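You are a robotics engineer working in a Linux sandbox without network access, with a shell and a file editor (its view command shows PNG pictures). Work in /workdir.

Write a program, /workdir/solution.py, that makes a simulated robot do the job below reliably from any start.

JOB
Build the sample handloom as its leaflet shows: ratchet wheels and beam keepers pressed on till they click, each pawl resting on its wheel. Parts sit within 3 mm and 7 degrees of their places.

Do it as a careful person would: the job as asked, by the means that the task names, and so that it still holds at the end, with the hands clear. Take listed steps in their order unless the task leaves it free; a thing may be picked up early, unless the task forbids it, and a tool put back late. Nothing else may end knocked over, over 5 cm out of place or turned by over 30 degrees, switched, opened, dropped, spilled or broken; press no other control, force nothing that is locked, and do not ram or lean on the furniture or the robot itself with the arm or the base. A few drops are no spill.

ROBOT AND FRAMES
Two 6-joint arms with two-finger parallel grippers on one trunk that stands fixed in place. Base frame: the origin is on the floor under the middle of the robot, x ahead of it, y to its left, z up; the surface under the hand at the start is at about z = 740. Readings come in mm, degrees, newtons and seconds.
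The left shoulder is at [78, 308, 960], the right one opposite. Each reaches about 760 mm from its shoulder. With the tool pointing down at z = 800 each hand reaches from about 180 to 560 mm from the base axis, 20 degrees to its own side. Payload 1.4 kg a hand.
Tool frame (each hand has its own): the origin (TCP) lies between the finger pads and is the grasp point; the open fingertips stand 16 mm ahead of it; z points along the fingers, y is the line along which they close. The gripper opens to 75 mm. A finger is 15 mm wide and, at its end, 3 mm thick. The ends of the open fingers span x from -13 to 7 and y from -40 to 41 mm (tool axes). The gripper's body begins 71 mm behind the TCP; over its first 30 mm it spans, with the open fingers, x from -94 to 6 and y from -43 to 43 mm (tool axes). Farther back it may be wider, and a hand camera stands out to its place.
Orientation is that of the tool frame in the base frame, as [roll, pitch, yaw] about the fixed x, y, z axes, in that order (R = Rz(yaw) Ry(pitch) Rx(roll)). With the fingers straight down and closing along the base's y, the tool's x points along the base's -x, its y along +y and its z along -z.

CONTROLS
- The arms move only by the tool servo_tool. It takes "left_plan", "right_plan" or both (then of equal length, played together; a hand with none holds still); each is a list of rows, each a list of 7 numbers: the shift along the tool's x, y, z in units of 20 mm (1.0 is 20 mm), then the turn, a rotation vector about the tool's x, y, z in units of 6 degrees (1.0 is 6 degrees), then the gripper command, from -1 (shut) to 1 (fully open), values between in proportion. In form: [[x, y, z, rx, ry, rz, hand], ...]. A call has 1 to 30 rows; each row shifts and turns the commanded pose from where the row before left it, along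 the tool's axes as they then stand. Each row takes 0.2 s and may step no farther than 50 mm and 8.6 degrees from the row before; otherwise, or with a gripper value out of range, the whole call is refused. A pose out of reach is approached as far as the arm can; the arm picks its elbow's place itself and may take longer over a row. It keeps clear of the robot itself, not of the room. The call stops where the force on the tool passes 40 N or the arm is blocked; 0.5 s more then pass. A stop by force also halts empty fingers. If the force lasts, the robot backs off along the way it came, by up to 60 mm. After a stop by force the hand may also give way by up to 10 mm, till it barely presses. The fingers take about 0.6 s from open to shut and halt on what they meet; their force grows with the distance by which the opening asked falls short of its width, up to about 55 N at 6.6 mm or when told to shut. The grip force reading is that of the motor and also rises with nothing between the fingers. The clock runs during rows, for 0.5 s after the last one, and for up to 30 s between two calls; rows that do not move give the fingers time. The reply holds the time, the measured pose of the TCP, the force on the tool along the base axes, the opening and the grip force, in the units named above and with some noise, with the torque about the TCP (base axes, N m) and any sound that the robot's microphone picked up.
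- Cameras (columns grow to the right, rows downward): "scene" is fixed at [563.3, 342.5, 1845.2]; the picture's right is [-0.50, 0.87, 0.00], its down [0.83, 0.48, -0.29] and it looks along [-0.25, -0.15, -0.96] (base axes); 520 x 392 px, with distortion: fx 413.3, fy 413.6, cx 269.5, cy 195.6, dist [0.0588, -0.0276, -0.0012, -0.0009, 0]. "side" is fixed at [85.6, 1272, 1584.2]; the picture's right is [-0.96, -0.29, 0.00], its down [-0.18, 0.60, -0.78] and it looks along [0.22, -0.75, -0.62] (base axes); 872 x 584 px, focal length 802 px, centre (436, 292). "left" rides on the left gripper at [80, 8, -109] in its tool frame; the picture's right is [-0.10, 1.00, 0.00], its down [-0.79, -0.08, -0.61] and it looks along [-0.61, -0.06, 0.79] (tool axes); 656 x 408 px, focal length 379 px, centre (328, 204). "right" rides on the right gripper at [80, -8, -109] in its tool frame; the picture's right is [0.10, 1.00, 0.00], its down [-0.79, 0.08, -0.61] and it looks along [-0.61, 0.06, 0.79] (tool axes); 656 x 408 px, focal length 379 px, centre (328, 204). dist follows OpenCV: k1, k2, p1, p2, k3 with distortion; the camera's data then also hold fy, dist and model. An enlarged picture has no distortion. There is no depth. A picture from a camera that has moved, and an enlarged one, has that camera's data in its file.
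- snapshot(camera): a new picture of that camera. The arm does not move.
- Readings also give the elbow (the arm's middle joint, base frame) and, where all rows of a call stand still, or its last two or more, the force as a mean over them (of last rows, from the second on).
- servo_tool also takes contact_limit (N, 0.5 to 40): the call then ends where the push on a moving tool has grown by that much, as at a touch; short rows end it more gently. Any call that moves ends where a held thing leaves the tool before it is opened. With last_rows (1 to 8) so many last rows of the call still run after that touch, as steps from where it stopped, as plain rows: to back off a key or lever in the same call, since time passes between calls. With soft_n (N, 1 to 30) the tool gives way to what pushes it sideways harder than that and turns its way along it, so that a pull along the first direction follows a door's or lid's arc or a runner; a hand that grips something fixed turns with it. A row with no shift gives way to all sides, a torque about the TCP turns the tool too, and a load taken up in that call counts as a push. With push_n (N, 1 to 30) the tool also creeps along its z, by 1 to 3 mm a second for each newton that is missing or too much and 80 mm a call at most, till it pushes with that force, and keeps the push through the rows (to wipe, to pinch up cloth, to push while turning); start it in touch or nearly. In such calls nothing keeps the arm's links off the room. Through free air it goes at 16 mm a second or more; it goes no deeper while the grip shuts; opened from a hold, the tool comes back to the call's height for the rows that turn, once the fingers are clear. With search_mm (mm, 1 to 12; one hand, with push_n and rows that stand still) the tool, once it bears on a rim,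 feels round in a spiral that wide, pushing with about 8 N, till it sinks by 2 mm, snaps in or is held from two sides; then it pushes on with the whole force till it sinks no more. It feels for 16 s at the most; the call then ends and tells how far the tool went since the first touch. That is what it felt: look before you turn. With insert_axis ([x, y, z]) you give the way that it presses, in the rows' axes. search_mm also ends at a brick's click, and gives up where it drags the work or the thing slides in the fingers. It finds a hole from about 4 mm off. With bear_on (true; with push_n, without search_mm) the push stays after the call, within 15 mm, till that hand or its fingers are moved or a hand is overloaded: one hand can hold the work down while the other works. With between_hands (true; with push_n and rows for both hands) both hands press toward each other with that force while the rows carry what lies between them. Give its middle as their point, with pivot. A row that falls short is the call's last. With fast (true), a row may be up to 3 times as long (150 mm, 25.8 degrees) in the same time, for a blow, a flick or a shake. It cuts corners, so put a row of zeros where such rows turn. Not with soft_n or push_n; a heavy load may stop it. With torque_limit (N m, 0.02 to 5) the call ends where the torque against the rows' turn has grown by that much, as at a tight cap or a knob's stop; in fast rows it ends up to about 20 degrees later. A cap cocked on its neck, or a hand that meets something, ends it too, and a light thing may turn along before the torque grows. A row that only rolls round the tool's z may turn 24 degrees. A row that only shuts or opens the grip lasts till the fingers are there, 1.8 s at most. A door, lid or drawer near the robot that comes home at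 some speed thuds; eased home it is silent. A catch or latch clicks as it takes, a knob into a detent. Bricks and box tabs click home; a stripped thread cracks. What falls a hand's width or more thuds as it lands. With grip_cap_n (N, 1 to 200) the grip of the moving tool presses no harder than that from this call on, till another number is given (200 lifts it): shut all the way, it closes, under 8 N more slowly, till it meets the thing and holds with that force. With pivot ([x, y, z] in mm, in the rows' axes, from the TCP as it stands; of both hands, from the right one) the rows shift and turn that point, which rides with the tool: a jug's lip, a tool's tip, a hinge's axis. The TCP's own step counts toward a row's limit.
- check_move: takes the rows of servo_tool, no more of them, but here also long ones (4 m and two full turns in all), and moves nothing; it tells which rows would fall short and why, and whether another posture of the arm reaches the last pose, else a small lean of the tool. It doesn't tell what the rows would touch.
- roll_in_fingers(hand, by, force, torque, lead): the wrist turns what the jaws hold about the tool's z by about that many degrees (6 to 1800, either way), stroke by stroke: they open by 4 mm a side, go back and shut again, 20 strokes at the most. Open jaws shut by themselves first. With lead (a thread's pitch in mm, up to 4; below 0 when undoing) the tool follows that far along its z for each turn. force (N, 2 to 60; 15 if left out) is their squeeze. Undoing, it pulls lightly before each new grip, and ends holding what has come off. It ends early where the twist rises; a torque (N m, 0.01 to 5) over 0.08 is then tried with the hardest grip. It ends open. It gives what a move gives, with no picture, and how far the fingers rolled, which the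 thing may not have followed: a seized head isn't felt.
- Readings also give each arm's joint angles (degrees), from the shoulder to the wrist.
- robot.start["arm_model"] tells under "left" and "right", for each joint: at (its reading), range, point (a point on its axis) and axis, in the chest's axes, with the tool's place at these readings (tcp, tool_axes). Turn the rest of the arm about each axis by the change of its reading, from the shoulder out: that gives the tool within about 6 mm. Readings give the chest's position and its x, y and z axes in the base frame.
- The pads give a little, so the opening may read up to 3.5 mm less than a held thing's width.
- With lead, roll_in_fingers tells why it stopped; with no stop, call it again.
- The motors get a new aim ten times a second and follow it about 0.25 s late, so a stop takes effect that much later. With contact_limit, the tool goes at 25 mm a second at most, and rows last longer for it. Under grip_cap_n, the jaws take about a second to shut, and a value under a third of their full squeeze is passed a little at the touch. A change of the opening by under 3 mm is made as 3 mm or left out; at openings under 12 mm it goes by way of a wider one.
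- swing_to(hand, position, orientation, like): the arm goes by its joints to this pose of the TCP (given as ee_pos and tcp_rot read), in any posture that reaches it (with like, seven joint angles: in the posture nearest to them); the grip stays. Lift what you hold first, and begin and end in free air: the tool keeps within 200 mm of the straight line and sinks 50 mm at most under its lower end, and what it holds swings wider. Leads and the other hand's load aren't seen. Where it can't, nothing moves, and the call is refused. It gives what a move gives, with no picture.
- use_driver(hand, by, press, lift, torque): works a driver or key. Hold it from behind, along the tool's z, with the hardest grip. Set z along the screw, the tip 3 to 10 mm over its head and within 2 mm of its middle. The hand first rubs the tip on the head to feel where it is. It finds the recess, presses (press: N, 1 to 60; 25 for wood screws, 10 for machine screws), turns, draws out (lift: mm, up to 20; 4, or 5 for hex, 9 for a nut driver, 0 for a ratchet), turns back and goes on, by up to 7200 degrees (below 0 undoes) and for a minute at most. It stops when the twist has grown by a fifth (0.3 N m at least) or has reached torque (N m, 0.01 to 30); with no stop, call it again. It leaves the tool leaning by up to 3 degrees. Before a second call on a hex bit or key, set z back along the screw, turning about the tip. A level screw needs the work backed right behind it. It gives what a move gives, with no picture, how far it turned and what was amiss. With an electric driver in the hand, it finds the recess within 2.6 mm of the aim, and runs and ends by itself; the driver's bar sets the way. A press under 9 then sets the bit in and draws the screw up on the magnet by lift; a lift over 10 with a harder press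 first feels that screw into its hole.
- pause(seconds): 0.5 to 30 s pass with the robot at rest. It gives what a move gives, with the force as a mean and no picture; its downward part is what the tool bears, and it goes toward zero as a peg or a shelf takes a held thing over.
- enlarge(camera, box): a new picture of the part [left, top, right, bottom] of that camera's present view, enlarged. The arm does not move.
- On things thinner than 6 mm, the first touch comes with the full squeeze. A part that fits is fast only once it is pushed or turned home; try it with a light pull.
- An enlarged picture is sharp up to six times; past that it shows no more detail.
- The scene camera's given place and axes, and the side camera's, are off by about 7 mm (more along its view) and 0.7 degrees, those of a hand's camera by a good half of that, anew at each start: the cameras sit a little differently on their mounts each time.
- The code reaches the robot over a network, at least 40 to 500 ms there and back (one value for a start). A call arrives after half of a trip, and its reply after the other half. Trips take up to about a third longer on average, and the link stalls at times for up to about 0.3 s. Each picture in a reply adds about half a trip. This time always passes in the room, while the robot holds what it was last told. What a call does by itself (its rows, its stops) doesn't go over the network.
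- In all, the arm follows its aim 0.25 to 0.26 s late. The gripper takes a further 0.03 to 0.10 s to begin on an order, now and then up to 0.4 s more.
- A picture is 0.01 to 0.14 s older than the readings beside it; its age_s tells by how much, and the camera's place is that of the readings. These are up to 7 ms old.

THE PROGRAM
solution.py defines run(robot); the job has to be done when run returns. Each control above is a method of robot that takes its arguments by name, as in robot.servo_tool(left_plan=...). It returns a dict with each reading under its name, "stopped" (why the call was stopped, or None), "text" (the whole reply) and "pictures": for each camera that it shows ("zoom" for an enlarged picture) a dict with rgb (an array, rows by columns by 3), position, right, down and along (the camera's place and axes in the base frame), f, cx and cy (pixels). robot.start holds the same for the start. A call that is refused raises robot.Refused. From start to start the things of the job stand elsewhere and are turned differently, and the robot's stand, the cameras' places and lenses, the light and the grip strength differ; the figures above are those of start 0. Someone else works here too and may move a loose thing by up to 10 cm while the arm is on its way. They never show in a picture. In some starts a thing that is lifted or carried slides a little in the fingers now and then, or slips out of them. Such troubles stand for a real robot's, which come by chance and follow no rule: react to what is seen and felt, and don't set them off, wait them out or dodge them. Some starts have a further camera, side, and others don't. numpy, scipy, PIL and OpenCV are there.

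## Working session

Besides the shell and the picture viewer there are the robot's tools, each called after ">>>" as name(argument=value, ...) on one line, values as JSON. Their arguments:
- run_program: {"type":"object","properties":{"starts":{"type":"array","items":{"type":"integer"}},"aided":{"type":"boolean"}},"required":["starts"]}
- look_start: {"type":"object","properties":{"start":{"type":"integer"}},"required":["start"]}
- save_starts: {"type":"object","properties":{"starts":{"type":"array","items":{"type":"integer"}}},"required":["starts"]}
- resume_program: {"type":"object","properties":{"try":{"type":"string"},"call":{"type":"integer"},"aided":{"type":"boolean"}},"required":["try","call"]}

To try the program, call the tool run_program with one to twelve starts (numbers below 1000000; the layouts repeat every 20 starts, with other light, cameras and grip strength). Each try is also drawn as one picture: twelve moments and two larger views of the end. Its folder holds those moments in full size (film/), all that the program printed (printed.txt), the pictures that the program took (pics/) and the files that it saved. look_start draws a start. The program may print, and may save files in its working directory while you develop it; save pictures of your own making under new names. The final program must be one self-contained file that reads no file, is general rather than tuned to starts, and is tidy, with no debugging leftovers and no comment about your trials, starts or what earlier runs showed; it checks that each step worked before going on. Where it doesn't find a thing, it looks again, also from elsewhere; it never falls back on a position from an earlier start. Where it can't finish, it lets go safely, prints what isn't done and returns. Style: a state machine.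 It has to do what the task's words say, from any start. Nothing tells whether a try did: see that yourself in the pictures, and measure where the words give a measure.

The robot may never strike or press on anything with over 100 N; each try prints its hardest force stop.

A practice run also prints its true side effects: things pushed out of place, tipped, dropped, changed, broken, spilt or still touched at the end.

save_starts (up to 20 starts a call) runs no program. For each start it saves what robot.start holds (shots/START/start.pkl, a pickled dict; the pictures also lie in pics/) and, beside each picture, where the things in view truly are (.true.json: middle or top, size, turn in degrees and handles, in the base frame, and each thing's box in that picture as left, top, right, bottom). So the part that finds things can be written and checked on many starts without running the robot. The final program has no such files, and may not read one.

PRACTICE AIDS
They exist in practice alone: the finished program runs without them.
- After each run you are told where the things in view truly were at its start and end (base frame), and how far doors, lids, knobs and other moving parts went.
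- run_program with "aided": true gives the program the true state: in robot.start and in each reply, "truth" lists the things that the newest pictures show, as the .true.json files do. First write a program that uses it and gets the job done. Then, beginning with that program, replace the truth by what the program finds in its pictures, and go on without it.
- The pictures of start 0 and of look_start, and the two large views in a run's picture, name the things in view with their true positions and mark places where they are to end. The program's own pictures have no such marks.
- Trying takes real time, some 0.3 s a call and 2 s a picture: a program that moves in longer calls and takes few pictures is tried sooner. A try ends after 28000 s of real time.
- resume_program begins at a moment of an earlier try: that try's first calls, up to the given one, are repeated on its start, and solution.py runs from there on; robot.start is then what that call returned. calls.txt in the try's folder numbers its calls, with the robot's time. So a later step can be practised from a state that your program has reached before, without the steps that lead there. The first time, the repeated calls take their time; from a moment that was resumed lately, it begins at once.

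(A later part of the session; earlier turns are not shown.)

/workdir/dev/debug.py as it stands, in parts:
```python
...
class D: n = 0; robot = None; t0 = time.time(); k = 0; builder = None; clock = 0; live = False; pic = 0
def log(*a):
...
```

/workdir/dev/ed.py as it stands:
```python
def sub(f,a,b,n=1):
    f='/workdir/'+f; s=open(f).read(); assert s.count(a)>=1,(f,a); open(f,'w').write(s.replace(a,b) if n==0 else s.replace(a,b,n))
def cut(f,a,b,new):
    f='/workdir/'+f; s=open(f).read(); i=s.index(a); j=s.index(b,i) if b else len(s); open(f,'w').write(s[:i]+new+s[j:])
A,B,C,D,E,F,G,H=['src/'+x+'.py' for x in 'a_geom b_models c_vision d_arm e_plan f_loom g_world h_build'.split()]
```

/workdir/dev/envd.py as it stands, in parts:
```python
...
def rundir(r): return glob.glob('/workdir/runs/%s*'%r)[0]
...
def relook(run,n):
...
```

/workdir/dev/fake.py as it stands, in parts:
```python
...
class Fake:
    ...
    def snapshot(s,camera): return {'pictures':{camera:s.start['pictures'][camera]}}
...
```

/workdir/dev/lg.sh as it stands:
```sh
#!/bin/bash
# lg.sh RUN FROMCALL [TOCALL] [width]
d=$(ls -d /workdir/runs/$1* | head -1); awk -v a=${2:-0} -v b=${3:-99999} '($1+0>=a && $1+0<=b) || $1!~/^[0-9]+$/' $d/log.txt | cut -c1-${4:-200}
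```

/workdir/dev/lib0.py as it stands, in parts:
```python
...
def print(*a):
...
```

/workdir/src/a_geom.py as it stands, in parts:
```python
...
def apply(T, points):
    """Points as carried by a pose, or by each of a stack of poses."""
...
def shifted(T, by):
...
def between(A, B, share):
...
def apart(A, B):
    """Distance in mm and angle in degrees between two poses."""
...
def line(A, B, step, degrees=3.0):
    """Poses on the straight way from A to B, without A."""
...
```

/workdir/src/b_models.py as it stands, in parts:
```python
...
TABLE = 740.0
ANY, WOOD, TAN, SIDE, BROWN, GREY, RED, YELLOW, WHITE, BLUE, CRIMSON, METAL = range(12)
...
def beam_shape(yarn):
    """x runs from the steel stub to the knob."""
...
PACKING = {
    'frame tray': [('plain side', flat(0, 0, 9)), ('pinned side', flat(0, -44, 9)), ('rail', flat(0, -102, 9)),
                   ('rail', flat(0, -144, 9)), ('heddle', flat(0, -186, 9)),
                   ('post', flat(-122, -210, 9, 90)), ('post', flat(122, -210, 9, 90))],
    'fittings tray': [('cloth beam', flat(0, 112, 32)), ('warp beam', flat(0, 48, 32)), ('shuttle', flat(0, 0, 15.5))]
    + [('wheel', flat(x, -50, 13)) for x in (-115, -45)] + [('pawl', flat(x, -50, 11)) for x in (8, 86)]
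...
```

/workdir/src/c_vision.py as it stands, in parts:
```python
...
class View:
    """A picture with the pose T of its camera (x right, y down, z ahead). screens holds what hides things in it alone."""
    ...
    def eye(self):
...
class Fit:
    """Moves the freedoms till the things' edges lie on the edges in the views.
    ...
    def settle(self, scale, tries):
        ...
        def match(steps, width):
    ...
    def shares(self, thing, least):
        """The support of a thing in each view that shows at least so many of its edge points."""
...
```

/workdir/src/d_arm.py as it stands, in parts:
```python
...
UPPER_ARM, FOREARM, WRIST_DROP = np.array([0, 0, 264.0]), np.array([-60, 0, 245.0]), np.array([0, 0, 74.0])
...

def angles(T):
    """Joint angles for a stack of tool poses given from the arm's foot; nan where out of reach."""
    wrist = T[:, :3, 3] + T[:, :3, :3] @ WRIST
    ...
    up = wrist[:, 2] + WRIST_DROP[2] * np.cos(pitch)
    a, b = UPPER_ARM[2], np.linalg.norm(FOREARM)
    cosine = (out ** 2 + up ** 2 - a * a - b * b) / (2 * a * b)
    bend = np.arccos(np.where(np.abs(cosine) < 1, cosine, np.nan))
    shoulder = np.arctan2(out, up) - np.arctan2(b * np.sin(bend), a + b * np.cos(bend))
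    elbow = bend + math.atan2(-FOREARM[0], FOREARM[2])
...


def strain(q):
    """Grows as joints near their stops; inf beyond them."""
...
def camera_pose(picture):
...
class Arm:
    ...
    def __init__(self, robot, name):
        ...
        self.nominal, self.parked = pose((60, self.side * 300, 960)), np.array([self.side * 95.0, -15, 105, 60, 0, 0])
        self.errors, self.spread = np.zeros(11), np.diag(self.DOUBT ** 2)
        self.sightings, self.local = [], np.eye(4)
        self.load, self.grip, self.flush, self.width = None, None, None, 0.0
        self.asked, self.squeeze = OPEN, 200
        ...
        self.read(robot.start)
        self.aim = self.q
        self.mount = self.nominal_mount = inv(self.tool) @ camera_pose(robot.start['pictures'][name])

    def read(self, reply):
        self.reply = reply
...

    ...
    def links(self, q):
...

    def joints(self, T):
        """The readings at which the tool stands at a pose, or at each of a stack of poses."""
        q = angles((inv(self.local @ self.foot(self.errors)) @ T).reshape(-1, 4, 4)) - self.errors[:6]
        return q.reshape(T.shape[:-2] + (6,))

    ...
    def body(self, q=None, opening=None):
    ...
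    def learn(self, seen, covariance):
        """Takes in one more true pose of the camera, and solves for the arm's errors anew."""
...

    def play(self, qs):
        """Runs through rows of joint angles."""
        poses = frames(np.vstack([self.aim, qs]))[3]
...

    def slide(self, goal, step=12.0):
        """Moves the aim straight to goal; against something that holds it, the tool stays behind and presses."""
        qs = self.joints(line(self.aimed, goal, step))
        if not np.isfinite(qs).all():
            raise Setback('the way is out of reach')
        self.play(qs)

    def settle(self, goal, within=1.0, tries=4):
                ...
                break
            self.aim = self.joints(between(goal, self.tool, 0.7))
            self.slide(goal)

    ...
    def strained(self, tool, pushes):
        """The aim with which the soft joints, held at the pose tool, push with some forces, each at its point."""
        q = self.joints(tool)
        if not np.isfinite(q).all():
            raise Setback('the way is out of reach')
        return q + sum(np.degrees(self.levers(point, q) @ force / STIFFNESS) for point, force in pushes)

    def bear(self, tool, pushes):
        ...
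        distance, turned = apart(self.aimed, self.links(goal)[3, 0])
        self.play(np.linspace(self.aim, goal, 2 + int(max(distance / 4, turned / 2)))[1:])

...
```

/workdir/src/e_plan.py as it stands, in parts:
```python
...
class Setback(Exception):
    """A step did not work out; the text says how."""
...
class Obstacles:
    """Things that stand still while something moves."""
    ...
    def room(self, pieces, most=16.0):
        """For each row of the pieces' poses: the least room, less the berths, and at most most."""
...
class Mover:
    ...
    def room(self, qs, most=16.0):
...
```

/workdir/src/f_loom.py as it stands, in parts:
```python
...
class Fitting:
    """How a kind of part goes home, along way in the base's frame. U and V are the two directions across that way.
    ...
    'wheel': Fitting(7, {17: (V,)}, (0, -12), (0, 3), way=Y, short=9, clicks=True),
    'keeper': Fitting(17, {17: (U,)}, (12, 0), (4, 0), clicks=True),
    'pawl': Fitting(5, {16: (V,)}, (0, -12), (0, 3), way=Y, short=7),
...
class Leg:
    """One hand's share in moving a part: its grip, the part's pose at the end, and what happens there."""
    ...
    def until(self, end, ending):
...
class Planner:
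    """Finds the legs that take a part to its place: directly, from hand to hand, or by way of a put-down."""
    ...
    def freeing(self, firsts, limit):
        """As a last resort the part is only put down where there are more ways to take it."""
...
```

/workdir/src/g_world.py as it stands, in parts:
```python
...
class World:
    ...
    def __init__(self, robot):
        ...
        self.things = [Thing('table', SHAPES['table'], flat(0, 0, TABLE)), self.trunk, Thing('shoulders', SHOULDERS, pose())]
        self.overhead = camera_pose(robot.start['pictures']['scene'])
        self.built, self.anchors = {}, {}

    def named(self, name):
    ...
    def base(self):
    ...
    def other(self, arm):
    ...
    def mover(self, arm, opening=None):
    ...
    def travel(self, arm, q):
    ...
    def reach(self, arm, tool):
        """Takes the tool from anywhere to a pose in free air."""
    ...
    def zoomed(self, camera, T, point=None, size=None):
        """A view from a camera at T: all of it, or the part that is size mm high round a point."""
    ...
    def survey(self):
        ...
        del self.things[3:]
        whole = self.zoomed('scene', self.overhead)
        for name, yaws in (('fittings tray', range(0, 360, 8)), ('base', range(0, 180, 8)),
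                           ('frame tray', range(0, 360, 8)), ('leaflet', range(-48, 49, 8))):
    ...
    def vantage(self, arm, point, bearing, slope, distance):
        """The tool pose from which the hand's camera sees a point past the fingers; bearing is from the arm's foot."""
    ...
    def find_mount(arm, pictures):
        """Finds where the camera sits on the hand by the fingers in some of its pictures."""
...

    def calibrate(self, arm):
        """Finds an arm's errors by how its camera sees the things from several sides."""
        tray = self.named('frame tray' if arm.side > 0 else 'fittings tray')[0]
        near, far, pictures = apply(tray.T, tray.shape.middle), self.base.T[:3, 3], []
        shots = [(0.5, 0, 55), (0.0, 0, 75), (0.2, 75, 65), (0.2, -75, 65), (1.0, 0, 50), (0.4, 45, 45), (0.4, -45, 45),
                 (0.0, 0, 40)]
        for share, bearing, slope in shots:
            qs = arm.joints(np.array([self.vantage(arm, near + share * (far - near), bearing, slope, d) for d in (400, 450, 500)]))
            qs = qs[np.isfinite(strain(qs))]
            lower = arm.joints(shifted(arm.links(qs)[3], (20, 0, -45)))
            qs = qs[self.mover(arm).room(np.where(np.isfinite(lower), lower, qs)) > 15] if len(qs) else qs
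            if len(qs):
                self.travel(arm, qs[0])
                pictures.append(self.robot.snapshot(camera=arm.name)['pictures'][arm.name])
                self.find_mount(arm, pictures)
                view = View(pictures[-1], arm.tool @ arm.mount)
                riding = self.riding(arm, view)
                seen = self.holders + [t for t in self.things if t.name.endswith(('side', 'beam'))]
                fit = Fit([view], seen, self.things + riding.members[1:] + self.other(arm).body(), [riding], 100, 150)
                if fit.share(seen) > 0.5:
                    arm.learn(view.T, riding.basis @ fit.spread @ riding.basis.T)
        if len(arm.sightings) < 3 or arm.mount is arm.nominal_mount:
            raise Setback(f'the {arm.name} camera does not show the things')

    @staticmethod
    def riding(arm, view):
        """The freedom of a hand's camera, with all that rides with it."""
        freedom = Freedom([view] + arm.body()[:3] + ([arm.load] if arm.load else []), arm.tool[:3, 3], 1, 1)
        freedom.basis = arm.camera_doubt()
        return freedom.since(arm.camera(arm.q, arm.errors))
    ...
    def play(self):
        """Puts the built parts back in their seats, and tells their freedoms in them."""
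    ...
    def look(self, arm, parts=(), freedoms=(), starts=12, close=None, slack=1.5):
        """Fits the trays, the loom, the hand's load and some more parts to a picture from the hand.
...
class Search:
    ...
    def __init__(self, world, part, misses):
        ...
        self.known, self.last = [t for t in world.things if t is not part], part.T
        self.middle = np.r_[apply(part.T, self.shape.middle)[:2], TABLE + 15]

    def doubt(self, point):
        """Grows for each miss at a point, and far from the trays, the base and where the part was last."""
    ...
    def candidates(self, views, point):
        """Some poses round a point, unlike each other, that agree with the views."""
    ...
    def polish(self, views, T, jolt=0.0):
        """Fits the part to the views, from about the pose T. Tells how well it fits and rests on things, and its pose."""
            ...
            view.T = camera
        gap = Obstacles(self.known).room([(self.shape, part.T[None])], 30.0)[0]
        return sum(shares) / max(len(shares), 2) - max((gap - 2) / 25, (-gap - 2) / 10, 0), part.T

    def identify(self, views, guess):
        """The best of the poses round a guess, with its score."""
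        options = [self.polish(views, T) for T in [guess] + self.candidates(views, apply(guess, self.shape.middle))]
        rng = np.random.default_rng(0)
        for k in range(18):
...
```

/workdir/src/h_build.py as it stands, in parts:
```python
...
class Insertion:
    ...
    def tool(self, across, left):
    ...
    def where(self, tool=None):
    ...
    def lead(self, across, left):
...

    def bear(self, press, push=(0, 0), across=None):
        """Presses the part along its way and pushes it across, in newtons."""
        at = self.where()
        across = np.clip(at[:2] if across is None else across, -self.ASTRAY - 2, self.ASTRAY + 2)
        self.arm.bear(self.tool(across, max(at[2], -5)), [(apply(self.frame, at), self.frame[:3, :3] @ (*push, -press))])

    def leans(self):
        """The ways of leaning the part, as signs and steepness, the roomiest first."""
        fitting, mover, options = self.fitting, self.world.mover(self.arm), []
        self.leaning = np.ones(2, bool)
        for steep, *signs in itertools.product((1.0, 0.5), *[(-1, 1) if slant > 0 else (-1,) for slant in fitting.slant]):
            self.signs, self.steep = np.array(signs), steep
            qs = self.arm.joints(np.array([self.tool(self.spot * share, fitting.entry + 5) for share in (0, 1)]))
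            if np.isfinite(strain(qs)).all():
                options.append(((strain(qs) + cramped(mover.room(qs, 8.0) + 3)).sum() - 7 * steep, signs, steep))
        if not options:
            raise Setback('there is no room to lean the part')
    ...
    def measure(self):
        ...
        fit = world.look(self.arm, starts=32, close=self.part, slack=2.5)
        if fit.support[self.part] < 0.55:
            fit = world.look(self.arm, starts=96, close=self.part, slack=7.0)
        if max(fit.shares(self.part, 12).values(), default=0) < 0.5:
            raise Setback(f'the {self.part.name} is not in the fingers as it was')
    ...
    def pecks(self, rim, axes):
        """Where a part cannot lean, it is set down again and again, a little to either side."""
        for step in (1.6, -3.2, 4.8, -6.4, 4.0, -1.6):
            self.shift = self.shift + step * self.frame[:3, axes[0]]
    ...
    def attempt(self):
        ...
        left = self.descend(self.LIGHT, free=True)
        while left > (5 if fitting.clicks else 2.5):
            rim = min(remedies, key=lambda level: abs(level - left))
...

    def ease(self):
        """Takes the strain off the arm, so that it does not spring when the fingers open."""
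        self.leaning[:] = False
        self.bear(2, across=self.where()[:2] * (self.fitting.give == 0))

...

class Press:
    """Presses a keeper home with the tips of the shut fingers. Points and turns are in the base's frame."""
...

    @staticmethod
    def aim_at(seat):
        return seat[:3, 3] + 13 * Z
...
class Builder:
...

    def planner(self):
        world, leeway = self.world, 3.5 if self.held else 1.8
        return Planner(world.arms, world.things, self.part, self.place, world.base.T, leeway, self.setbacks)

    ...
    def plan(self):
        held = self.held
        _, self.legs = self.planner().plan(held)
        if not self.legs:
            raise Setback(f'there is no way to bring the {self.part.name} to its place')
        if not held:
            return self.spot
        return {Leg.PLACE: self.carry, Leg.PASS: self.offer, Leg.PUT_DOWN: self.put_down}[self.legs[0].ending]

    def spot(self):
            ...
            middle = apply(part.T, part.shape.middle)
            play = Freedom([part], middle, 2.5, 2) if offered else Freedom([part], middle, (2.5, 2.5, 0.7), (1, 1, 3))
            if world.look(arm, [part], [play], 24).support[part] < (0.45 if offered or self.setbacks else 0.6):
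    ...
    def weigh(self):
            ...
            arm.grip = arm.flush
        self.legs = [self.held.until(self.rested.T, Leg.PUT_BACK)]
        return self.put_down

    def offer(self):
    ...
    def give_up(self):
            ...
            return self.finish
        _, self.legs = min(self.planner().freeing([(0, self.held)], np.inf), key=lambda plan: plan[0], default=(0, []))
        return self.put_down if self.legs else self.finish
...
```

```bash
cd /workdir; bash dev/lg.sh 049_start57 445 471 220 | grep -v TEXT; for s in 40 44 45 47 48 50 52 55 59; do echo -n "$s: "; awk '/== spot (cloth|warp)/{f=1} /== (plan|carry)/{f=0} f && /fit/' runs/049_start$s/log.txt | grep -o -E "(cloth|warp) beam [0-9.]+/[0-9]+ \[[^]]*\]" | sed -E 's/ beam//; s/ +/ /g' | tr '\n' ' '; echo; done
```

```text
445       B8 at [-1.  -0.7 -1.3] tilt [-0.2  0.1 -0.2] F [-0.2 -0.6  5.2] 
446       B8 at [-1.4 -0.8 -1.3] tilt [-0.2  0.1 -0.2] F [ 0.5 -0.9  5.8] 
447       B8 at [-1.6 -0.9 -1.6] tilt [-0.1  0.1 -0.3] F [-1.1  6.   5.3] 
447     ATTEMPT rail True
448       B2 at [-1.6 -0.5 -0.8] tilt [-0.2  0.1 -0.3] F [-0.2  0.  -0.5] 
448 == release rail clock 729 real 602
450 == check rail clock 733 real 604
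453    fit 75  sc 587 cam [0.3 0.4 1. ] 0.3 | rail 0.99/396 [ 0.8 -0.3  0.2] 0.6 | base 0.97/238 [ 0.1 -0.1  0. ] 0.0 | frame tray 0.91/407  | plain side 0.92/181  | pinned side 0.95/312  | post 0.97/184  | post 0.96/256
453    placed 0.9 0.6
453    play plai[-0.4  0.  -0. ] pinn[-0.4 -0.  -0. ] post[ 0.1  0.  -0. ] post[ 0.1 -0.2 -0. ] rail[-0.4 -0.8  0.2]
453 == choose rail clock 733 real 607
453 == plan cloth beam clock 733 real 607
453    PLAN cloth beam 4.3 [('left', 'place')]
453 == spot cloth beam clock 733 real 608
457    fit 76  sc 187 cam [ 2.4  1.5 -1.8] 0.3 | cloth beam 0.94/156 [-3.  -2.9 -0.8] 1.6 | fittings tray 0.81/159 [-1.4 -0.3  0. ] 0.3 | base 0.98/106  | plain side 0.97/119  | rail 0.97/123  0.2s
460    fit 77  sc 180 cam [0.1 0.5 0.9] 0.2 | cloth beam 0.92/157 [-1.5  0.3 -2. ] 0.5 | fittings tray 0.69/159 [-0.  -0.2  0. ] 0.1 | base 0.99/104  | plain side 0.96/113  | rail 0.98/115  0.2s
462    fit 78  sc 178 cam [-0.5 -0.3 -0.4] 0.1 | cloth beam 0.90/149 [-1.   0.6 -1.3] 0.2 | fittings tray 0.80/159 [0.2 0.1 0. ] 0.0 | base 0.98/105  | plain side 0.95/108  | rail 0.99/110  0.2s
462 == grasp cloth beam clock 757 real 617
469 == weigh cloth beam clock 768 real 623
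470    fit 79  sc 150 cam [ 1.4 -1.  -2.4] 0.6 | fittings tray 0.79/52 [-0.4  0.6  0. ] 0.3 | base 0.88/104 [0.2 0.  0. ] 0.1 | plain side 0.97/122  | rail 0.99/117  | cloth beam 0.97/104 [ 6.  -2.   4.2] 0.6 0.2s
470 == plan cloth beam clock 768 real 624
470    PLAN cloth beam inf []
470    SETBACK there is no way to bring the cloth beam to its place
470 == recover cloth beam clock 768 real 626
40: cloth 0.87/160 [ 1.3 -4.9 -0.1] cloth 0.89/159 [-0.5 -0.1 -0.2] cloth 0.96/142 [-0.8 -0.9 0.6] warp 0.88/160 [ 0.5 -2.4 -0.2] warp 0.87/157 [-0.4 -0.1 -0.1] warp 0.90/157 [ 3.4 -0.8 -3.3] 
44: cloth 0.83/157 [ 0.3 -4.2 0. ] cloth 0.84/160 [-0. -0.3 -0. ] cloth 0.93/160 [-0.2 -1. -0.9] warp 0.89/159 [ 0.5 -2.3 -0.4] warp 0.86/159 [ 0.2 -0.2 -0.1] warp 0.93/157 [ 2.5 -1.7 -3.5] 
45: cloth 0.89/160 [-0.3 -4.3 -0. ] cloth 0.86/157 [-0. 0.1 0. ] cloth 0.97/155 [-0.6 -0.2 0.4] warp 0.87/158 [-0.3 -2.3 -0.1] warp 0.88/160 [-0.7 -0.5 0. ] warp 0.93/160 [ 0.9 -0.6 -0.4] 
47: cloth 0.87/158 [ 0.4 -4.8 0.1] cloth 0.91/159 [ 0.1 -0. -0. ] cloth 0.94/139 [-1. -0.1 -0. ] warp 0.89/160 [-0.7 -2.5 -0. ] warp 0.89/160 [-0.5 -0.2 -0. ] warp 0.92/158 [ 0.4 -0.8 -1. ] 
48: cloth 0.93/162 [-0.1 -4.3 0. ] cloth 0.95/96 [ 2.6 -0.4 -0.7] warp 0.90/162 [ 1. -3.3 -1.1] warp 0.90/163 [ 0.5 -0.6 -0.5] warp 0.95/144 [-0.2 0.1 -2.3] 
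50: cloth 0.89/160 [ 1.2 -5. -0.2] cloth 0.89/159 [-0.3 -0. 0. ] cloth 0.94/158 [ 0.3 -0.7 0.5] warp 0.90/161 [-0.2 -2.4 -0.2] warp 0.84/159 [-0.4 -0.3 -0. ] warp 0.86/157 [ 1.2 -0.6 1.3] 
52: cloth 0.94/161 [-0.5 -4.8 0.4] cloth 0.89/161 [ 0.6 -0.5 0.3] cloth 0.96/101 [-0.4 -0.6 0.7] warp 0.86/159 [-0.8 -2.5 -0.1] warp 0.86/159 [-0.2 -0.1 -0.1] warp 0.85/157 [-0.2 -0.4 0.4] 
55: cloth 0.83/159 [ 0.7 -4.7 0.1] cloth 0.89/157 [0.2 0.1 0.1] cloth 0.97/125 [-1. -0.1 0.1] warp 0.88/160 [ 0.6 -2.7 -0.1] warp 0.89/160 [-0.6 -0.3 0. ] warp 0.94/157 [ 0. -0.7 -0.5] 
59: cloth 0.90/161 [ 0. -4.5 0.6] cloth 0.93/162 [-0.3 -0. 0.5] cloth 0.90/94 [-2.6 0.2 0.2] warp 0.93/163 [-1.4 -2.7 -0. ] warp 0.93/164 [0. 0.2 0.2] warp 0.92/151 [ 2.4 -1.4 -5.4] 
```

```bash
cd /workdir; cat > dev/t.py <<'E'
exec(open('/workdir/dev/envd.py').read())
import re
D.quiet=True
res={}
for s in (40,44,45,47,48,50,52,55,57,59):
    run='049_start%d'%s; cur=None; last={}
    for l in open(rundir(run)+'/log.txt'):
        m=re.match(r'(\d+) == (\w+) (\w+ beam)?',l)
        if m: cur=m.group(3) if m.group(2)=='spot' else None
        elif cur and ' fit ' in l: last[cur]=int(l.split()[0])
    for name,n in last.items():
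        out=[]
        for dr in (0,-.3,-.6):
            w,a,k=relook(run,n); part=a[1][0]
            part.shape=beam_shape([((-60,60),17+dr,WHITE)] if name[0]=='c' else [((24*i-60,24*i-36),20+dr,(BLUE,CRIMSON)[i%2]) for i in range(5)])
            f=w.look(*a,**k); out.append((part.T[2,3]-772,f.support[part]))
        res.setdefault(name,[]).append(out)
for name,r in res.items():
    r=np.array(r); print(name); print(r[:,:,0].T); print(r[:,:,1].mean(0)*100)
E
python3 dev/t.py | tail -52 | cut -c1-220
```

```text
cloth beam
[[-0.3  0.  -0.   0.1  0.  -0.2  0.6  0.2 -4.1  1.1]
 [ 0.8  0.9  1.   1.   0.8  0.9  1.4  1.3 -3.1  2.1]
 [ 1.8  1.9  2.   1.5  1.6  1.9  1.8  2.2 -2.   2.8]]
[89.3 89.3 88. ]
warp beam
[[-0.3 -0.5 -0.1 -0.  -1.6 -0.2 -0.2 -0.1  0.1]
 [ 0.5  0.4  0.7  0.8 -1.   0.6  0.7  0.8 -0.6]
 [ 1.3  1.1  1.6  1.2 -0.4  1.5  1.4  1.5  0.1]]
[87.8 89.2 88.4]
```

```bash
cd /workdir; ls runs/049_start50/f01{08,09,10}*; bash dev/lg.sh 049_start50 690 716 130 | grep -v -E "TEXT|fit"; R=049 python3 dev/mv.py 3 520 50:'f0108*' 50:713 50:714; python3 dev/tr.py 049 47 keeper 2>&1 | tail -20 | cut -c1-400
```

```text
runs/049_start50/f0108_706.jpg
runs/049_start50/f0108_707.jpg
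runs/049_start50/f0109_713.jpg
runs/049_start50/f0109_714.jpg
runs/049_start50/f0110_715.jpg
runs/049_start50/f0110_716.jpg
690     measure shift [2.  0.1 0. ] at [-1.   1.1 31.8] tilt [-11.8  -0.4  -1.2] F [3.2 0.2 2.3] 
693     hover [-1 -1] at [ 1.1  2.2 26.8] tilt [-12.1  -0.1   0.2] F [ 2.4 -0.5  0.5] 
694       L at [-0.2  3.5 24.5] tilt [-12.   -0.2   0.1] F [ 3.  -0.1  1.4] 
695       L at [ 0.2  3.3 21.2] tilt [-12.   -0.2   0.1] F [ 3.  -1.   1.4] 
696       L at [ 0.1  2.5 19.2] tilt [-12.   -0.3   0.2] F [ 0.6  0.4 -0. ] 
697       L at [ 0.2  2.1 17.8] tilt [-12.2  -0.2   0.3] F [3.4 0.5 2.2] 
698       L at [ 0.4  2.1 16.4] tilt [-12.4  -0.1   0.4] F [10.2  1.   6.6] 
699       L at [ 0.3  2.9 15.8] tilt [-12.6  -0.1   0.5] F [ 3.  -0.4  2.7] 
700       B4[0 0] at [ 0.   2.  13.1] tilt [-11.9  -0.3  -0. ] F [-0.7  0.9  2.1] 
701       B4[0 0] at [ 0.4  2.4 12.6] tilt [-11.9  -0.3  -0. ] F [-10.7   0.8  -2.9] 
702       B8[0 0] at [-0.5  3.   1.9] tilt [ 1.  -0.6 -0.3] F [-10.2   2.4   1.2] 
703       L at [-0.2  1.8  5.4] tilt [-1.   0.3  0.1] F [7.5 0.1 4.6] 
704       B8[0 0] at [0.  2.2 1.2] tilt [ 0.4 -0.3 -0.1] F [-6.   3.2  3.5] 
705       B8[0 0] at [0.2 1.9 0.9] tilt [ 0.3 -0.2  0.1] F [ 6.9  0.1 11.6] 
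707     measure shift [-0.6  0.3  0. ] at [-2.4 -1.5 -1.8] tilt [ 0.8 -1.1 -0.3] F [ 6.8  0.1 11.6] 
708       B3[0 0] at [-2.5 -0.9  1. ] tilt [-0.1 -0.2 -0.1] F [-0.6 -0.3  3.3] 
709       B4[0 0] at [-2.5 -0.6  0.4] tilt [ 0.1 -0.4 -0.5] F [-2.9 -0.2  3.5] 
710       B5[0 0] at [-2.1 -0.3 -0.2] tilt [ 0.3 -0.2 -0.5] F [-0.5  0.2  5.9] 
711       B6[0 0] at [-1.9 -0.4 -0.6] tilt [ 0.2 -0.3 -0.5] F [0.5 0.2 8.2] 
712       B7[0 0] at [-1.6 -0.  -1.8] tilt [ 0.2 -0.5 -0. ] F [-4.5  0.7  5.5] 
716    SETBACK the wheel is not in the fingers as it was
716 == recover wheel clock 977 real 876
47 1044 True h 5,0,27 L 4,1,23 L 4,1,21 L 4,0,19 L 4,0,17 B4 4,0,16 B4s 3,0,16 B4s 2,0,16 B4s 2,0,15 B4s 1,1,15 B4s -1,0,14 B4s -3,0,11 B5s -2,-2,10 B5s -4,-3,5 B8 -4,-4,-1 L -1,-3,-1 B8 -2,-3,-2 B8 -3,-3,-2
47 1121 True h -5,0,27 L -4,0,23 L -4,0,20 L -4,1,18 L -4,0,17 B4 -4,0,16 B4s -3,0,16 B4s -3,0,16 B4s -2,0,16 B4s -1,0,15 B4s -1,0,15 B4s 3,0,13 B5s 2,-1,12 B5s 3,-2,4 B8 4,-3,0 L 0,-2,1 B8 2,-2,-0
47 1216 False h 5,-1,26 L 4,1,24 L 3,1,23 L 4,1,21 B4 4,-3,17 L 4,-2,17 B4 4,-3,17 B4s 3,-3,17 B4s 2,-3,16 B4s -1,-5,16 B4s -2,-5,16 B4s -2,-5,14 B5s -1,-6,12 B5s 0,-8,7 B8 1,-8,6 B8 2,-8,6 B4s 2,-8,7 B4s 3,-8,7 B4s 3,-7,6 B4s 3,-8,6 B5s 3,-8,6 B8 2,-8,6 B4s 0,-8,7 B4s -1,-8,7 B4s -2,-8,7 B4s -3,-8,7 B5s -1,-8,6 B8 0,-8,6 B8 1,-8,6
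47 1261 False h -5,-1,26 L -4,0,24 L -4,1,23 L -5,-1,20 B4 -2,-3,16 L -4,-2,17 B4 -3,-2,16 B4s -2,-2,16 B4s -1,-2,15 B4s 0,-2,15 B4s 0,-2,15 B5s -1,-2,15 B5s -2,-2,16 B8 -3,-2,15 B4s -4,-2,17 B4s -5,-3,17 B5s -4,-2,16 B8 -3,-2,15 B8 -2,-2,15 B8 -1,-2,15 B4s -1,-2,16 B4s 0,-2,15 B4s 1,-2,15 B4s 2,-2,15 B4s 3,-2,15 B5s 1,-3,15 B5s 0,-2,16 B8 -1,-2,15 B8 -2,-2,15
47 1304 False h 4,1,28 L 3,1,24 L 5,0,21 L 4,1,20 L 4,0,16 B4 4,0,16 B4s 3,-1,16 B4s 2,0,16 B4s -1,-1,16 B4s -2,-3,12 B5s -1,-3,11 B5s 0,-4,6 B8 2,-4,5 B4s 2,-4,6 B4s 3,-4,6 B5s 2,-3,6 B8 2,-3,5 B4s 0,-4,7 B4s -1,-4,7 B4s -2,-4,6 B4s -2,-4,7 B4s -3,-4,7 B5s -2,-4,6 B8 0,-4,5 B8 1,-4,5 B8 2,-4,5
47 1328 True h -3,0,28 L -3,1,26 L -3,1,24 L -4,1,21 B4 0,0,17 L -1,2,17 L -2,2,17 B4 0,1,13 L 0,1,14 B4 1,1,13 B8 3,-1,1 L 1,1,2 B8 3,0,-0 B8 3,1,-0
47 1443 False h 4,-1,26 L 5,2,25 L 5,0,22 L 3,0,21 B4 3,-2,16 L 4,-2,17 B4 4,-2,16 B4s 3,-2,16 B4s 1,-2,16 B4s 0,-2,16 B4s -3,-4,14 B4s -3,-4,11 B5s -2,-4,11 B5s -2,-6,6 B8 0,-6,5 B8 1,-6,5 B4s 1,-6,6 B4s 2,-6,6 B5s 1,-6,6 B8 1,-6,5 B4s -2,-5,6 B4s -3,-5,6 B4s -4,-6,6 B5s -3,-5,6 B5s -2,-5,6 B8 0,-6,5 B8 0,-6,5
47 1484 False h -4,-1,26 L -2,1,24 L -4,0,21 L -4,0,19 L -4,0,18 B4 -4,0,16 B4 -3,0,16 B4 -3,0,17 B4s -1,0,16 B4s 0,0,16 B4s 2,0,16 B4s 4,0,13 B4s 4,-1,12 B5s 4,-1,12 B5s 4,-2,7 B8 3,-2,6 B4s 1,-1,6 B4s 0,-2,7 B4s 0,-2,7 B4s -1,-2,7 B5s 0,-1,6 B5s 0,-2,6 B8 2,-2,6 B4s 3,-2,6 B4s 4,-2,6 B4s 5,-2,6 B5s 4,-2,6 B8 3,-3,5 B8 3,-2,6
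47 1526 False h 3,-1,27 L 4,1,26 L 4,1,23 L 4,1,20 B4 4,-2,17 L 3,-1,16 L 4,-1,16 B4 3,-2,16 B4s 2,-1,16 B4s 2,-2,16 B4s 2,-1,16 B4s -2,-3,14 B4s -2,-3,12 B5s -1,-3,12 B5s -1,-5,6 B8 2,-5,6 B8 2,-6,5 B8 2,-5,5 B4s 2,-5,6 B4s 3,-5,6 B5s 2,-5,6 B8 2,-5,6 B8 2,-5,5 B4s 1,-5,7 B4s -1,-5,7 B4s -2,-5,6 B4s -3,-5,6 B5s -2,-5,6 B8 0,-5,5 B8 1,-5,5
47 1552 True h -4,0,26 L -3,1,24 L -4,-1,20 L -4,-1,18 L -4,0,16 L -4,0,16 B4 -3,-1,15 B4 -3,-1,16 B4s -3,0,16 B4s -2,0,16 B4s -1,0,16 B4s 1,-1,15 B4s 4,-2,13 B4s 3,-2,11 B5s 2,-2,11 B5s 3,-3,6 B8 2,-4,5 B8 2,-3,5
47 1680 True h 4,0,27 L 4,1,23 L 4,2,23 L 5,0,20 L 4,0,18 B4 4,-1,16 B4 5,-1,16 B4s 4,-1,16 B4s 3,-1,16 B4s 2,-1,16 B4s 1,-1,16 B4s 0,-1,16 B4s -3,-2,13 B4s -3,-2,11 B5s -1,-2,10 B5s -1,-3,5 B8 1,-2,0 L 0,-1,1 B8 0,-2,-0 B8 1,-2,-0
```

View /workdir/v/a.png

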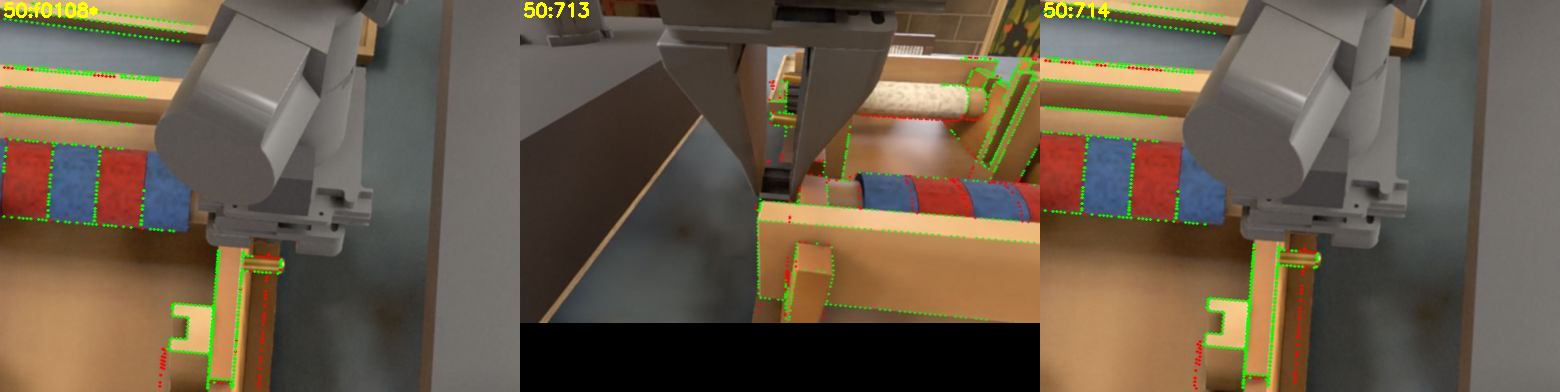

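```bash
cd /workdir; for r in 047 049; do for d in runs/${r}_*; do s=${d##*start}; python3 dev/tr.py $r $s keeper 2>/dev/null | grep True | awk '{printf "%s ", $NF}'; done; echo; done; bash dev/lg.sh 049_start40 870 936 110 | grep -v -E "TEXT|fit" | awk 'NR<8 || /C(3|9|15|21|27) |==|SETB|measure/'; bash dev/lg.sh 049_start47 1552 1620 110 | grep -v -E "TEXT|fit" | awk '/C(3|15|27) |==|SETB|measure| L /'
```

```text
1,1,-3 -4,-2,-4 -2,0,-1 2,0,-2 0,-3,-3 -4,-2,-4 -3,0,-1 1,-1,-2 -1,0,0 0,1,-2 3,1,1 -4,-3,0 4,-3,-2 0,-3,-1 -2,-2,-0 3,-3,3 3,-4,-0 -2,-3,-0 3,-1,-0 2,-4,4 -4,-2,-5 0,-3,-1 2,-3,-1 0,1,0 0,2,-0 2,0,1 0,-1,1 -4,-1,0 0,-1,0 0,-2,0 -1,1,1 1,0,-0 0,-2,1 2,1,-0 -2,0,-3 
2,-1,1 -4,-4,-3 -1,-6,0 -3,-2,1 3,0,-0 2,-4,3 -3,-2,-3 3,-5,5 2,-2,-1 -2,-4,0 -2,-3,1 0,0,1 -2,-1,0 -3,-3,-2 2,-2,-0 3,1,-0 2,-3,5 1,-2,-0 -2,-1,-2 0,2,-0 1,0,1 -1,0,-0 -3,-3,-0 4,-2,2 2,0,-0 1,-1,-2 3,1,-1 1,0,1 -2,-5,-0 4,0,-1 -4,1,-2 2,5,5 1,-4,0 0,-2,0 0,0,-1 
870       B5[-0.8 -0. ] at [-4.5 -3.7  4.8] tilt [-0.3 -0.4  0.2] F [0.7 0.2 0.2] 
871       B5[-0.8 -0. ] at [-4.2 -4.2 -3.2] tilt [-0.1 -0.1  0.1] F [-0.3 -0.1  1.4] 
871     ATTEMPT keeper True
872       B0 at [-4.9 -3.7 -2.8] tilt [0.3 0.1 0.2] F [-2.3  1.3 -0.4] 
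876     measure shift [-0.2 -0.4  0. ] at [-4.2 -2.5  4.8] tilt [-0.4  2.9  0.4] F [ 0.2  0.1 -0.7] 
880       L at [-3.9  1.6  3. ] tilt [0.4 0.8 0.1] F [-0.3  0.2  2.7] 
880 == release keeper clock 1337 real 1129
882 == press keeper clock 1340 real 1130
890       C3 tip [-0.2 -0.5 -0. ] open 0.0 F [-2.  -1.4  2.2] off 5 0.6 False
893       C9 tip [-0.4 -0.4 -0.4] open 0.0 F [-0.3 -1.4  9.1] off 15 1.8 False
896       C15 tip [-0.7 -0.2 -1. ] open 0.0 F [ 2.5  2.3 15. ] off 26 3.1 False
899       C21 tip [-1.2 -0.5 -2.5] open 0.0 F [ 0.4  0.1 20.3] off 36 4.4 False
902       C27 tip [-3.3 -1.6 -3.8] open 0.0 F [ 1.2  0.9 26.2] off 44 5.4 False
903       C21 tip [-1.1 -1.  -2.6] open 0.0 F [ 0.   0.  21.8] off 37 4.4 False
904       C15 tip [-1.3 -0.6 -2. ] open 0.0 F [-1.4 -0.2 13.9] off 26 3.2 False
905       C9 tip [-1.2 -0.2 -1.7] open 0.0 F [1.6 1.9 9. ] off 16 2.1 False
906       C3 tip [-0.9 -0.4 -1.1] open 0.0 F [3.5 3.3 3. ] off 6 0.8 False
917       C3 tip [ 0.3  1.2 -1.1] open 0.0 F [-1.6 -1.5  3.4] off 5 0.6 False
920       C9 tip [ 0.3  1.1 -1.8] open 0.0 F [-0.1  0.2  9. ] off 16 1.7 False
923       C15 tip [-0.9  1.9 -2.1] open 0.0 F [ 0.6 -0.2 14.6] off 26 3.0 False
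926       C21 tip [-0.3  1.4 -2.4] open 0.0 F [ 0.4  1.3 20.2] off 37 4.4 False
929       C27 tip [-0.4  0.6 -3. ] open 0.0 F [-0.7 -0.3 26.1] off 47 5.8 False
930       C21 tip [-0.1  0.9 -2.5] open 0.0 F [-0.3  0.7 20.3] off 37 4.5 False
931       C15 tip [ 0.1  0.8 -2.1] open 0.0 F [ 1.   0.8 14.2] off 27 3.4 False
932       C9 tip [ 0.3  0.8 -1.5] open 0.0 F [-0.3  0.6  8.1] off 16 2.0 False
933       C3 tip [ 0.6  0.5 -1.1] open 0.0 F [-0.2  0.   4.1] off 6 0.8 False
935    SETBACK the keeper does not click
935 == recover keeper clock 1407 real 1169
1558     measure shift [ 0.1  0.  -0. ] at [ 1.  -3.7  6.8] tilt [-0.3  0.5 -0. ] F [0.6 1.1 2.2] 
1562       L at [0.4 4.2 1.5] tilt [ 0.6 -0.5  0.2] F [1.1 0.2 3.6] 
1562 == release keeper clock 2434 real 1889
1564 == press keeper clock 2438 real 1892
1574       C3 tip [-0.1 -1.5 -1.2] open 0.0 F [-2.5 -6.   0.4] off 7 0.9 False
1580       C15 tip [-0.  -0.8 -4. ] open 0.0 F [ 0.2 -0.3 14.6] off 43 5.9 False
1586       C27 tip [ 0.6 -3.2 -7.2] open 0.0 F [-0.7 -0.2 25. ] off 76 10.5 False
1588       C15 tip [ 0.8 -1.1 -4.1] open 0.0 F [-1.5 -3.1 13.9] off 45 5.8 False
1590       C3 tip [-0.4 -0.4 -1.7] open 0.0 F [-1.1 -2.3  2.4] off 10 1.1 False
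1601       C3 tip [ 1.1 -0.1 -1.9] open 0.0 F [-2.5 -4.8  1.8] off 8 1.1 False
1607       C15 tip [ 0.5 -0.1 -3.9] open 0.0 F [ 1.7  4.1 15.5] off 44 6.1 False
1613       C27 tip [ 0.2 -2.1 -7.8] open 0.0 F [-1.1 -2.7 26.6] off 77 10.4 False
1615       C15 tip [ 0.4 -0.2 -4.3] open 0.0 F [-1.4 -2.5 14.5] off 45 6.0 False
1617       C3 tip [ 0.5  0.6 -1.9] open 0.0 F [-0.1  1.4  4.1] off 10 1.1 False
1619    SETBACK the keeper does not click
1619 == recover keeper clock 2515 real 1938
```

```bash
cd /workdir; cat > dev/e1.py <<'E'
exec(open('/workdir/dev/ed.py').read())
sub(D,'''def angles(T):
    """Joint angles for a stack of tool poses given from the arm's foot; nan where out of reach."""''','''def angles(T, spare=0.0):
    """Joint angles for a stack of tool poses given from the arm's foot; nan where over spare mm out of reach."""''')
sub(D,'''    a, b = UPPER_ARM[2], np.linalg.norm(FOREARM)
    cosine = (out ** 2 + up ** 2 - a * a - b * b) / (2 * a * b)
    bend = np.arccos(np.where(np.abs(cosine) < 1, cosine, np.nan))
''','''    a, b, span = UPPER_ARM[2], np.linalg.norm(FOREARM), np.hypot(out, up)
    cosine = np.clip((span ** 2 - a * a - b * b) / (2 * a * b), -1, 0.992 if spare else 1)
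    bend = np.where(span < a + b + spare, np.arccos(cosine), np.nan)
''')
sub(D,'''        self.errors, self.spread = np.zeros(11), np.diag(self.DOUBT ** 2)
        self.sightings, self.local = [], np.eye(4)
''','''        self.forget()
''')
sub(D,'''    def read(self, reply):''','''    def forget(self):
        self.errors, self.spread = np.zeros(11), np.diag(self.DOUBT ** 2)
        self.sightings, self.local = [], np.eye(4)

    def read(self, reply):''')
sub(D,'''    def joints(self, T):''','''    def joints(self, T, spare=0.0):''')
sub(D,'''.reshape(-1, 4, 4)) - self.errors[:6]''','''.reshape(-1, 4, 4), spare) - self.errors[:6]''')
sub(D,'''    def play(self, qs):
        """Runs through rows of joint angles."""''','''    def play(self, qs, pressing=False):
        """Runs through rows of joint angles. An arm that presses on something may well be blocked by it."""''')
sub(D,'''                self.aim = self.q
                raise Setback(f'the {self.name} arm was''','''                self.aim = self.q
                if pressing and 'blocked' in self.reply['stopped']:
                    return
                raise Setback(f'the {self.name} arm was''')
sub(D,'''    def slide(self, goal, step=12.0):
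        """Moves the aim straight to goal; against something that holds it, the tool stays behind and presses."""
        qs = self.joints(line(self.aimed, goal, step))
        if not np.isfinite(qs).all():
            raise Setback('the way is out of reach')
        self.play(qs)
''','''    def towards(self, T):
        """The readings for a pose or a stack of poses, or for as near to them as the stretched arm gets."""
        q = self.joints(T, 15.0)
        if not np.isfinite(q).all():
            raise Setback('the way is out of reach')
        return q

    def slide(self, goal, step=12.0):
        """Moves the aim straight to goal; against something that holds it, the tool stays behind and presses."""
        self.play(self.towards(line(self.aimed, goal, step)))
''')
sub(D,"self.aim = self.joints(between(goal, self.tool, 0.7))","self.aim = self.towards(between(goal, self.tool, 0.7))")
sub(D,'''        q = self.joints(tool)
        if not np.isfinite(q).all():
            raise Setback('the way is out of reach')
        return q + sum(''','''        q = self.towards(tool)
        return q + sum(''')
sub(D,'''        self.play(np.linspace(self.aim, goal, 2 + int(max(distance / 4, turned / 2)))[1:])''',
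'''        rows = max(distance / 4, turned / 2, np.abs(goal - self.aim).max() / 2.5)
        self.play(np.linspace(self.aim, goal, 2 + int(rows))[1:], pressing=True)''')

sub(G,'''        self.overhead = camera_pose(robot.start['pictures']['scene'])
        self.built, self.anchors = {}, {}''','''        self.overhead, self.built, self.anchors = None, {}, {}''')
sub(G,'''        whole = self.zoomed('scene', self.overhead)
        for name, yaws''','''        self.overhead = camera_pose(self.robot.start['pictures']['scene'])
        whole = self.zoomed('scene', self.overhead)
        for name, yaws''')
cut(G,'''    def calibrate(self, arm):''','''    @staticmethod
    def riding''','''    def calibrate(self, arm):
        """Finds an arm's errors by how its camera sees the things from several postures, each unlike those before."""
        tray = self.named('frame tray' if arm.side > 0 else 'fittings tray')[0]
        near, far, pictures, postures = apply(tray.T, tray.shape.middle), self.base.T[:3, 3], [], []
        stands = itertools.product((0, 40, -40, 75, -75), (55, 72, 42), (0.5, 0.0, 1.0), (400, 480))
        shots = np.array([self.vantage(arm, near + share * (far - near), bearing, slope, distance)
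                          for bearing, slope, share, distance in stands])
        arm.forget()
        while len(arm.sightings) < 6 and len(pictures) < 10:
            qs = arm.joints(shots)
            qs = qs[strain(qs) < 4]
            lower = arm.joints(shifted(arm.links(qs)[3], (20, 0, -45)))
            qs = qs[self.mover(arm).room(np.where(np.isfinite(lower), lower, qs)) > 15]
            if not len(qs):
                break
            postures.append(max(qs, key=lambda q: min([40, *(np.abs(q - other).max() for other in postures)])))
            self.travel(arm, postures[-1])
            pictures.append(self.robot.snapshot(camera=arm.name)['pictures'][arm.name])
            self.find_mount(arm, pictures)
            view = View(pictures[-1], arm.tool @ arm.mount)
            riding = self.riding(arm, view)
            seen = self.holders + [t for t in self.things if t.name.endswith(('side', 'beam'))]
            fit = Fit([view], seen, self.things + riding.members[1:] + self.other(arm).body(), [riding], 100, 150)
            if fit.share(seen) > 0.5:
                arm.learn(view.T, riding.basis @ fit.spread @ riding.basis.T)
        if len(arm.sightings) < 3 or arm.mount is arm.nominal_mount:
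            raise Setback(f'the {arm.name} camera does not show the things')

''')
sub(G,'''        self.middle = np.r_[apply(part.T, self.shape.middle)[:2], TABLE + 15]
''','''        self.middle = np.r_[apply(part.T, self.shape.middle)[:2], TABLE + 15]
        self.packed = [t.T @ T for t in world.holders for kind, T in PACKING.get(t.name, []) if kind == part.name]
''')
sub(G,'''        gap = Obstacles(self.known).room([(self.shape, part.T[None])], 30.0)[0]
''','''        packed = any(apart(T, part.T)[0] < 4 for T in self.packed)
        gap = 0 if packed else Obstacles(self.known).room([(self.shape, part.T[None])], 30.0)[0]
''')
sub(G,'''        options = [self.polish(views, T) for T in [guess] + self.candidates(views, apply(guess, self.shape.middle))]
''','''        packed = [T for T in self.packed if apart(T, guess)[0] < 30]
        options = [self.polish(views, T) for T in [guess, *packed, *self.candidates(views, apply(guess, self.shape.middle))]]
''')

sub(F,"'keeper': Fitting(17, {17: (U,)},","'keeper': Fitting(17, {17: (U,), 7: (V,)},")
sub(H,'''        if fit.support[self.part] < 0.55:
            fit = world.look(self.arm, starts=96, close=self.part, slack=7.0)
        if max(fit.shares(self.part, 12).values(), default=0) < 0.5:''','''        if fit.support[self.part] < 0.55 and fit.count[self.part] > 30:
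            fit = world.look(self.arm, starts=96, close=self.part, slack=7.0)
        if max(fit.shares(self.part, 30).values(), default=1) < 0.5:''')
sub(H,'''        """Where a part cannot lean, it is set down again and again, a little to either side."""
        for step in (1.6, -3.2, 4.8, -6.4, 4.0, -1.6):''','''        """Where a part cannot lean, it is set down again and again: in the middle, and a little to either side."""
        astray = abs(self.where()[axes[0]]) > 1.8
        for step in (0, 1.6, -3.2, 4.8, -6.4, 4.0, -1.6)[0 if astray else 1:]:''')
sub(H,"while left > (5 if fitting.clicks else 2.5):","while left > (4 if fitting.clicks else 2.5):")
cut(H,'''    def ease(self):
        self.leaning[:] = False
        self.bear(0)
        if not self.arm.clicked:''','''class Press:''','''    def bear(self, press, push=(0, 0), across=None):
        super().bear(press, push, ((self.where() if across is None else across)[U], 0))

    def ease(self):
        self.leaning[:] = False
        self.bear(0)
        for _ in range(0 if self.arm.clicked else 3):
            self.arm.settle(self.tool((0, 0), 4), 1.5, tries=1)
            self.measure()
            self.arm.settle(self.tool((0, 0), 3.5), 1.0, tries=2)
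            self.lead(self.where(self.arm.aimed)[:2], -1.0)
            if abs(self.where()[V]) < 1.6:
                break


''')
sub(H,'''    def planner(self):
        world, leeway = self.world, 3.5 if self.held else 1.8
        return Planner(''','''    def planner(self, leeway):
        world = self.world
        return Planner(''')
cut(H,'''        held = self.held
        _, self.legs = self.planner().plan(held)''','''        if not held:
            return self.spot''','''        held = self.held
        plans = (self.planner(leeway).plan(held)[1] for leeway in ((3.5,) if held else (1.8, 3.0)))
        self.legs = next(filter(None, plans), None)
        if not self.legs and held:
            return self.put_back
        if not self.legs:
            raise Setback(f'there is no way to bring the {self.part.name} to its place')
''')
sub(H,'''        self.legs = [self.held.until(self.rested.T, Leg.PUT_BACK)]
        return self.put_down
''','''        return self.put_back

    def put_back(self):
        self.legs = [self.held.until(self.rested.T, Leg.PUT_BACK)]
        return self.put_down
''')
sub(H,"min(self.planner().freeing(","min(self.planner(3.5).freeing(")
sub(H,"(2.5, 2.5, 0.7), (1, 1, 3))","(2.5, 2.5, 0.3), (1, 1, 3))")
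E
python3 dev/e1.py; cat dev/mk.py; cat dev/fake.py
```

```text
# mk.py [final] [resume=RUN:CALL] [stop=expr] [exp=file]
import sys,glob,re,base64,json,os,cv2
a=dict((x.split('=',1)+[1])[:2] for x in sys.argv[1:])
src='\n\n'.join(open(f).read().strip('\n')+'\n' for f in sorted(glob.glob('/workdir/src/*.py')))
if 'final' not in a:
    b=src[src.index('class Builder'):]
    states=sorted(set(re.findall(r'self\.(\w+)\b(?!\(|\.|\[)',' '.join(re.findall(r'return .*',b))))&set(re.findall(r'def (\w+)\(self\)',b))|{'rise','recover','give_up'}); states=[x for x in states if x not in('held','part','places')]
    head='\nSTATES=%r\nSTOP=%s\nEXPERIMENT=None\nRESUME=None\n'%(states,'lambda s,name:'+a['stop'] if 'stop' in a else None)
    if 'resume' in a:
        run,call=a['resume'].split(':'); d=glob.glob('/workdir/runs/%s*'%run)[0]
        f=sorted(glob.glob(d+'/state%04d_*.pk'%int(call.split('_')[0])),key=os.path.getmtime); f=[x for x in f if '_' not in call or x.endswith(call.split('_',1)[1]+'.pk')][0]
        start=d.split('start')[-1]; cams={}
        for c in('scene','left','right'):
            g=[x for x in sorted(glob.glob('/workdir/runs/*_start%s/pics/000_%s.json'%(start,c)))][0]
            j=json.load(open(g)); j['rgb']=cv2.imread(g[:-4]+'png').shape; cams[c]=j
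        head+='RESUME=%r\nCAMS=%r\n'%(base64.b64encode(open(f,'rb').read()),cams); print('resume',os.path.basename(d),os.path.basename(f))
    src+=head+open('/workdir/dev/debug.py').read()
    if 'exp' in a: src+='\n'+open(a['exp']).read()
compile(src,'s','exec'); open(a.get('out','/workdir/solution.py'),'w').write(src); print(len(src.split('\n')),'lines')
exec(open('/workdir/dev/envd.py').read())
class Fake:
    "perfect kinematics, the same pictures again and again: only good for finding exceptions"
    class Refused(Exception): pass
    def __init__(s,world,run):
        s.w=world; s.start=Replay(run).start; s.truth=None
        s.T={a.name:a.nominal@frames(a.aim[None])[3,0] for a in world.arms}; s.o={a.name:a.opening for a in world.arms}
    def servo_tool(s,**k):
        for h in s.T:
            for r in k.get(h+'_plan',[]):
                s.T[h]=s.T[h]@pose(np.array(r[:3])*20,rot(np.radians(np.array(r[3:6])*6))); s.o[h]=max((r[6]+1)*37.5,13)
        out={'stopped':None}
        for h,T in s.T.items(): out.update({h+'_ee_pos':T[:3,3],h+'_tcp_rot':Rotation.from_matrix(T[:3,:3]).as_euler('xyz',degrees=True),h+'_opening':s.o[h],h+'_contact_force':[0,0,0]})
        return out
    def snapshot(s,camera): return {'pictures':{camera:s.start['pictures'][camera]}}
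    def enlarge(s,camera,box): return {'pictures':{'zoom':s.start['pictures'][camera]}}
def faked(run,n):
    b=state(run,n); f=Fake(b.world,run); b.world.robot=f; D.robot=f
    for a in b.world.arms: a.robot=f
    return b
```

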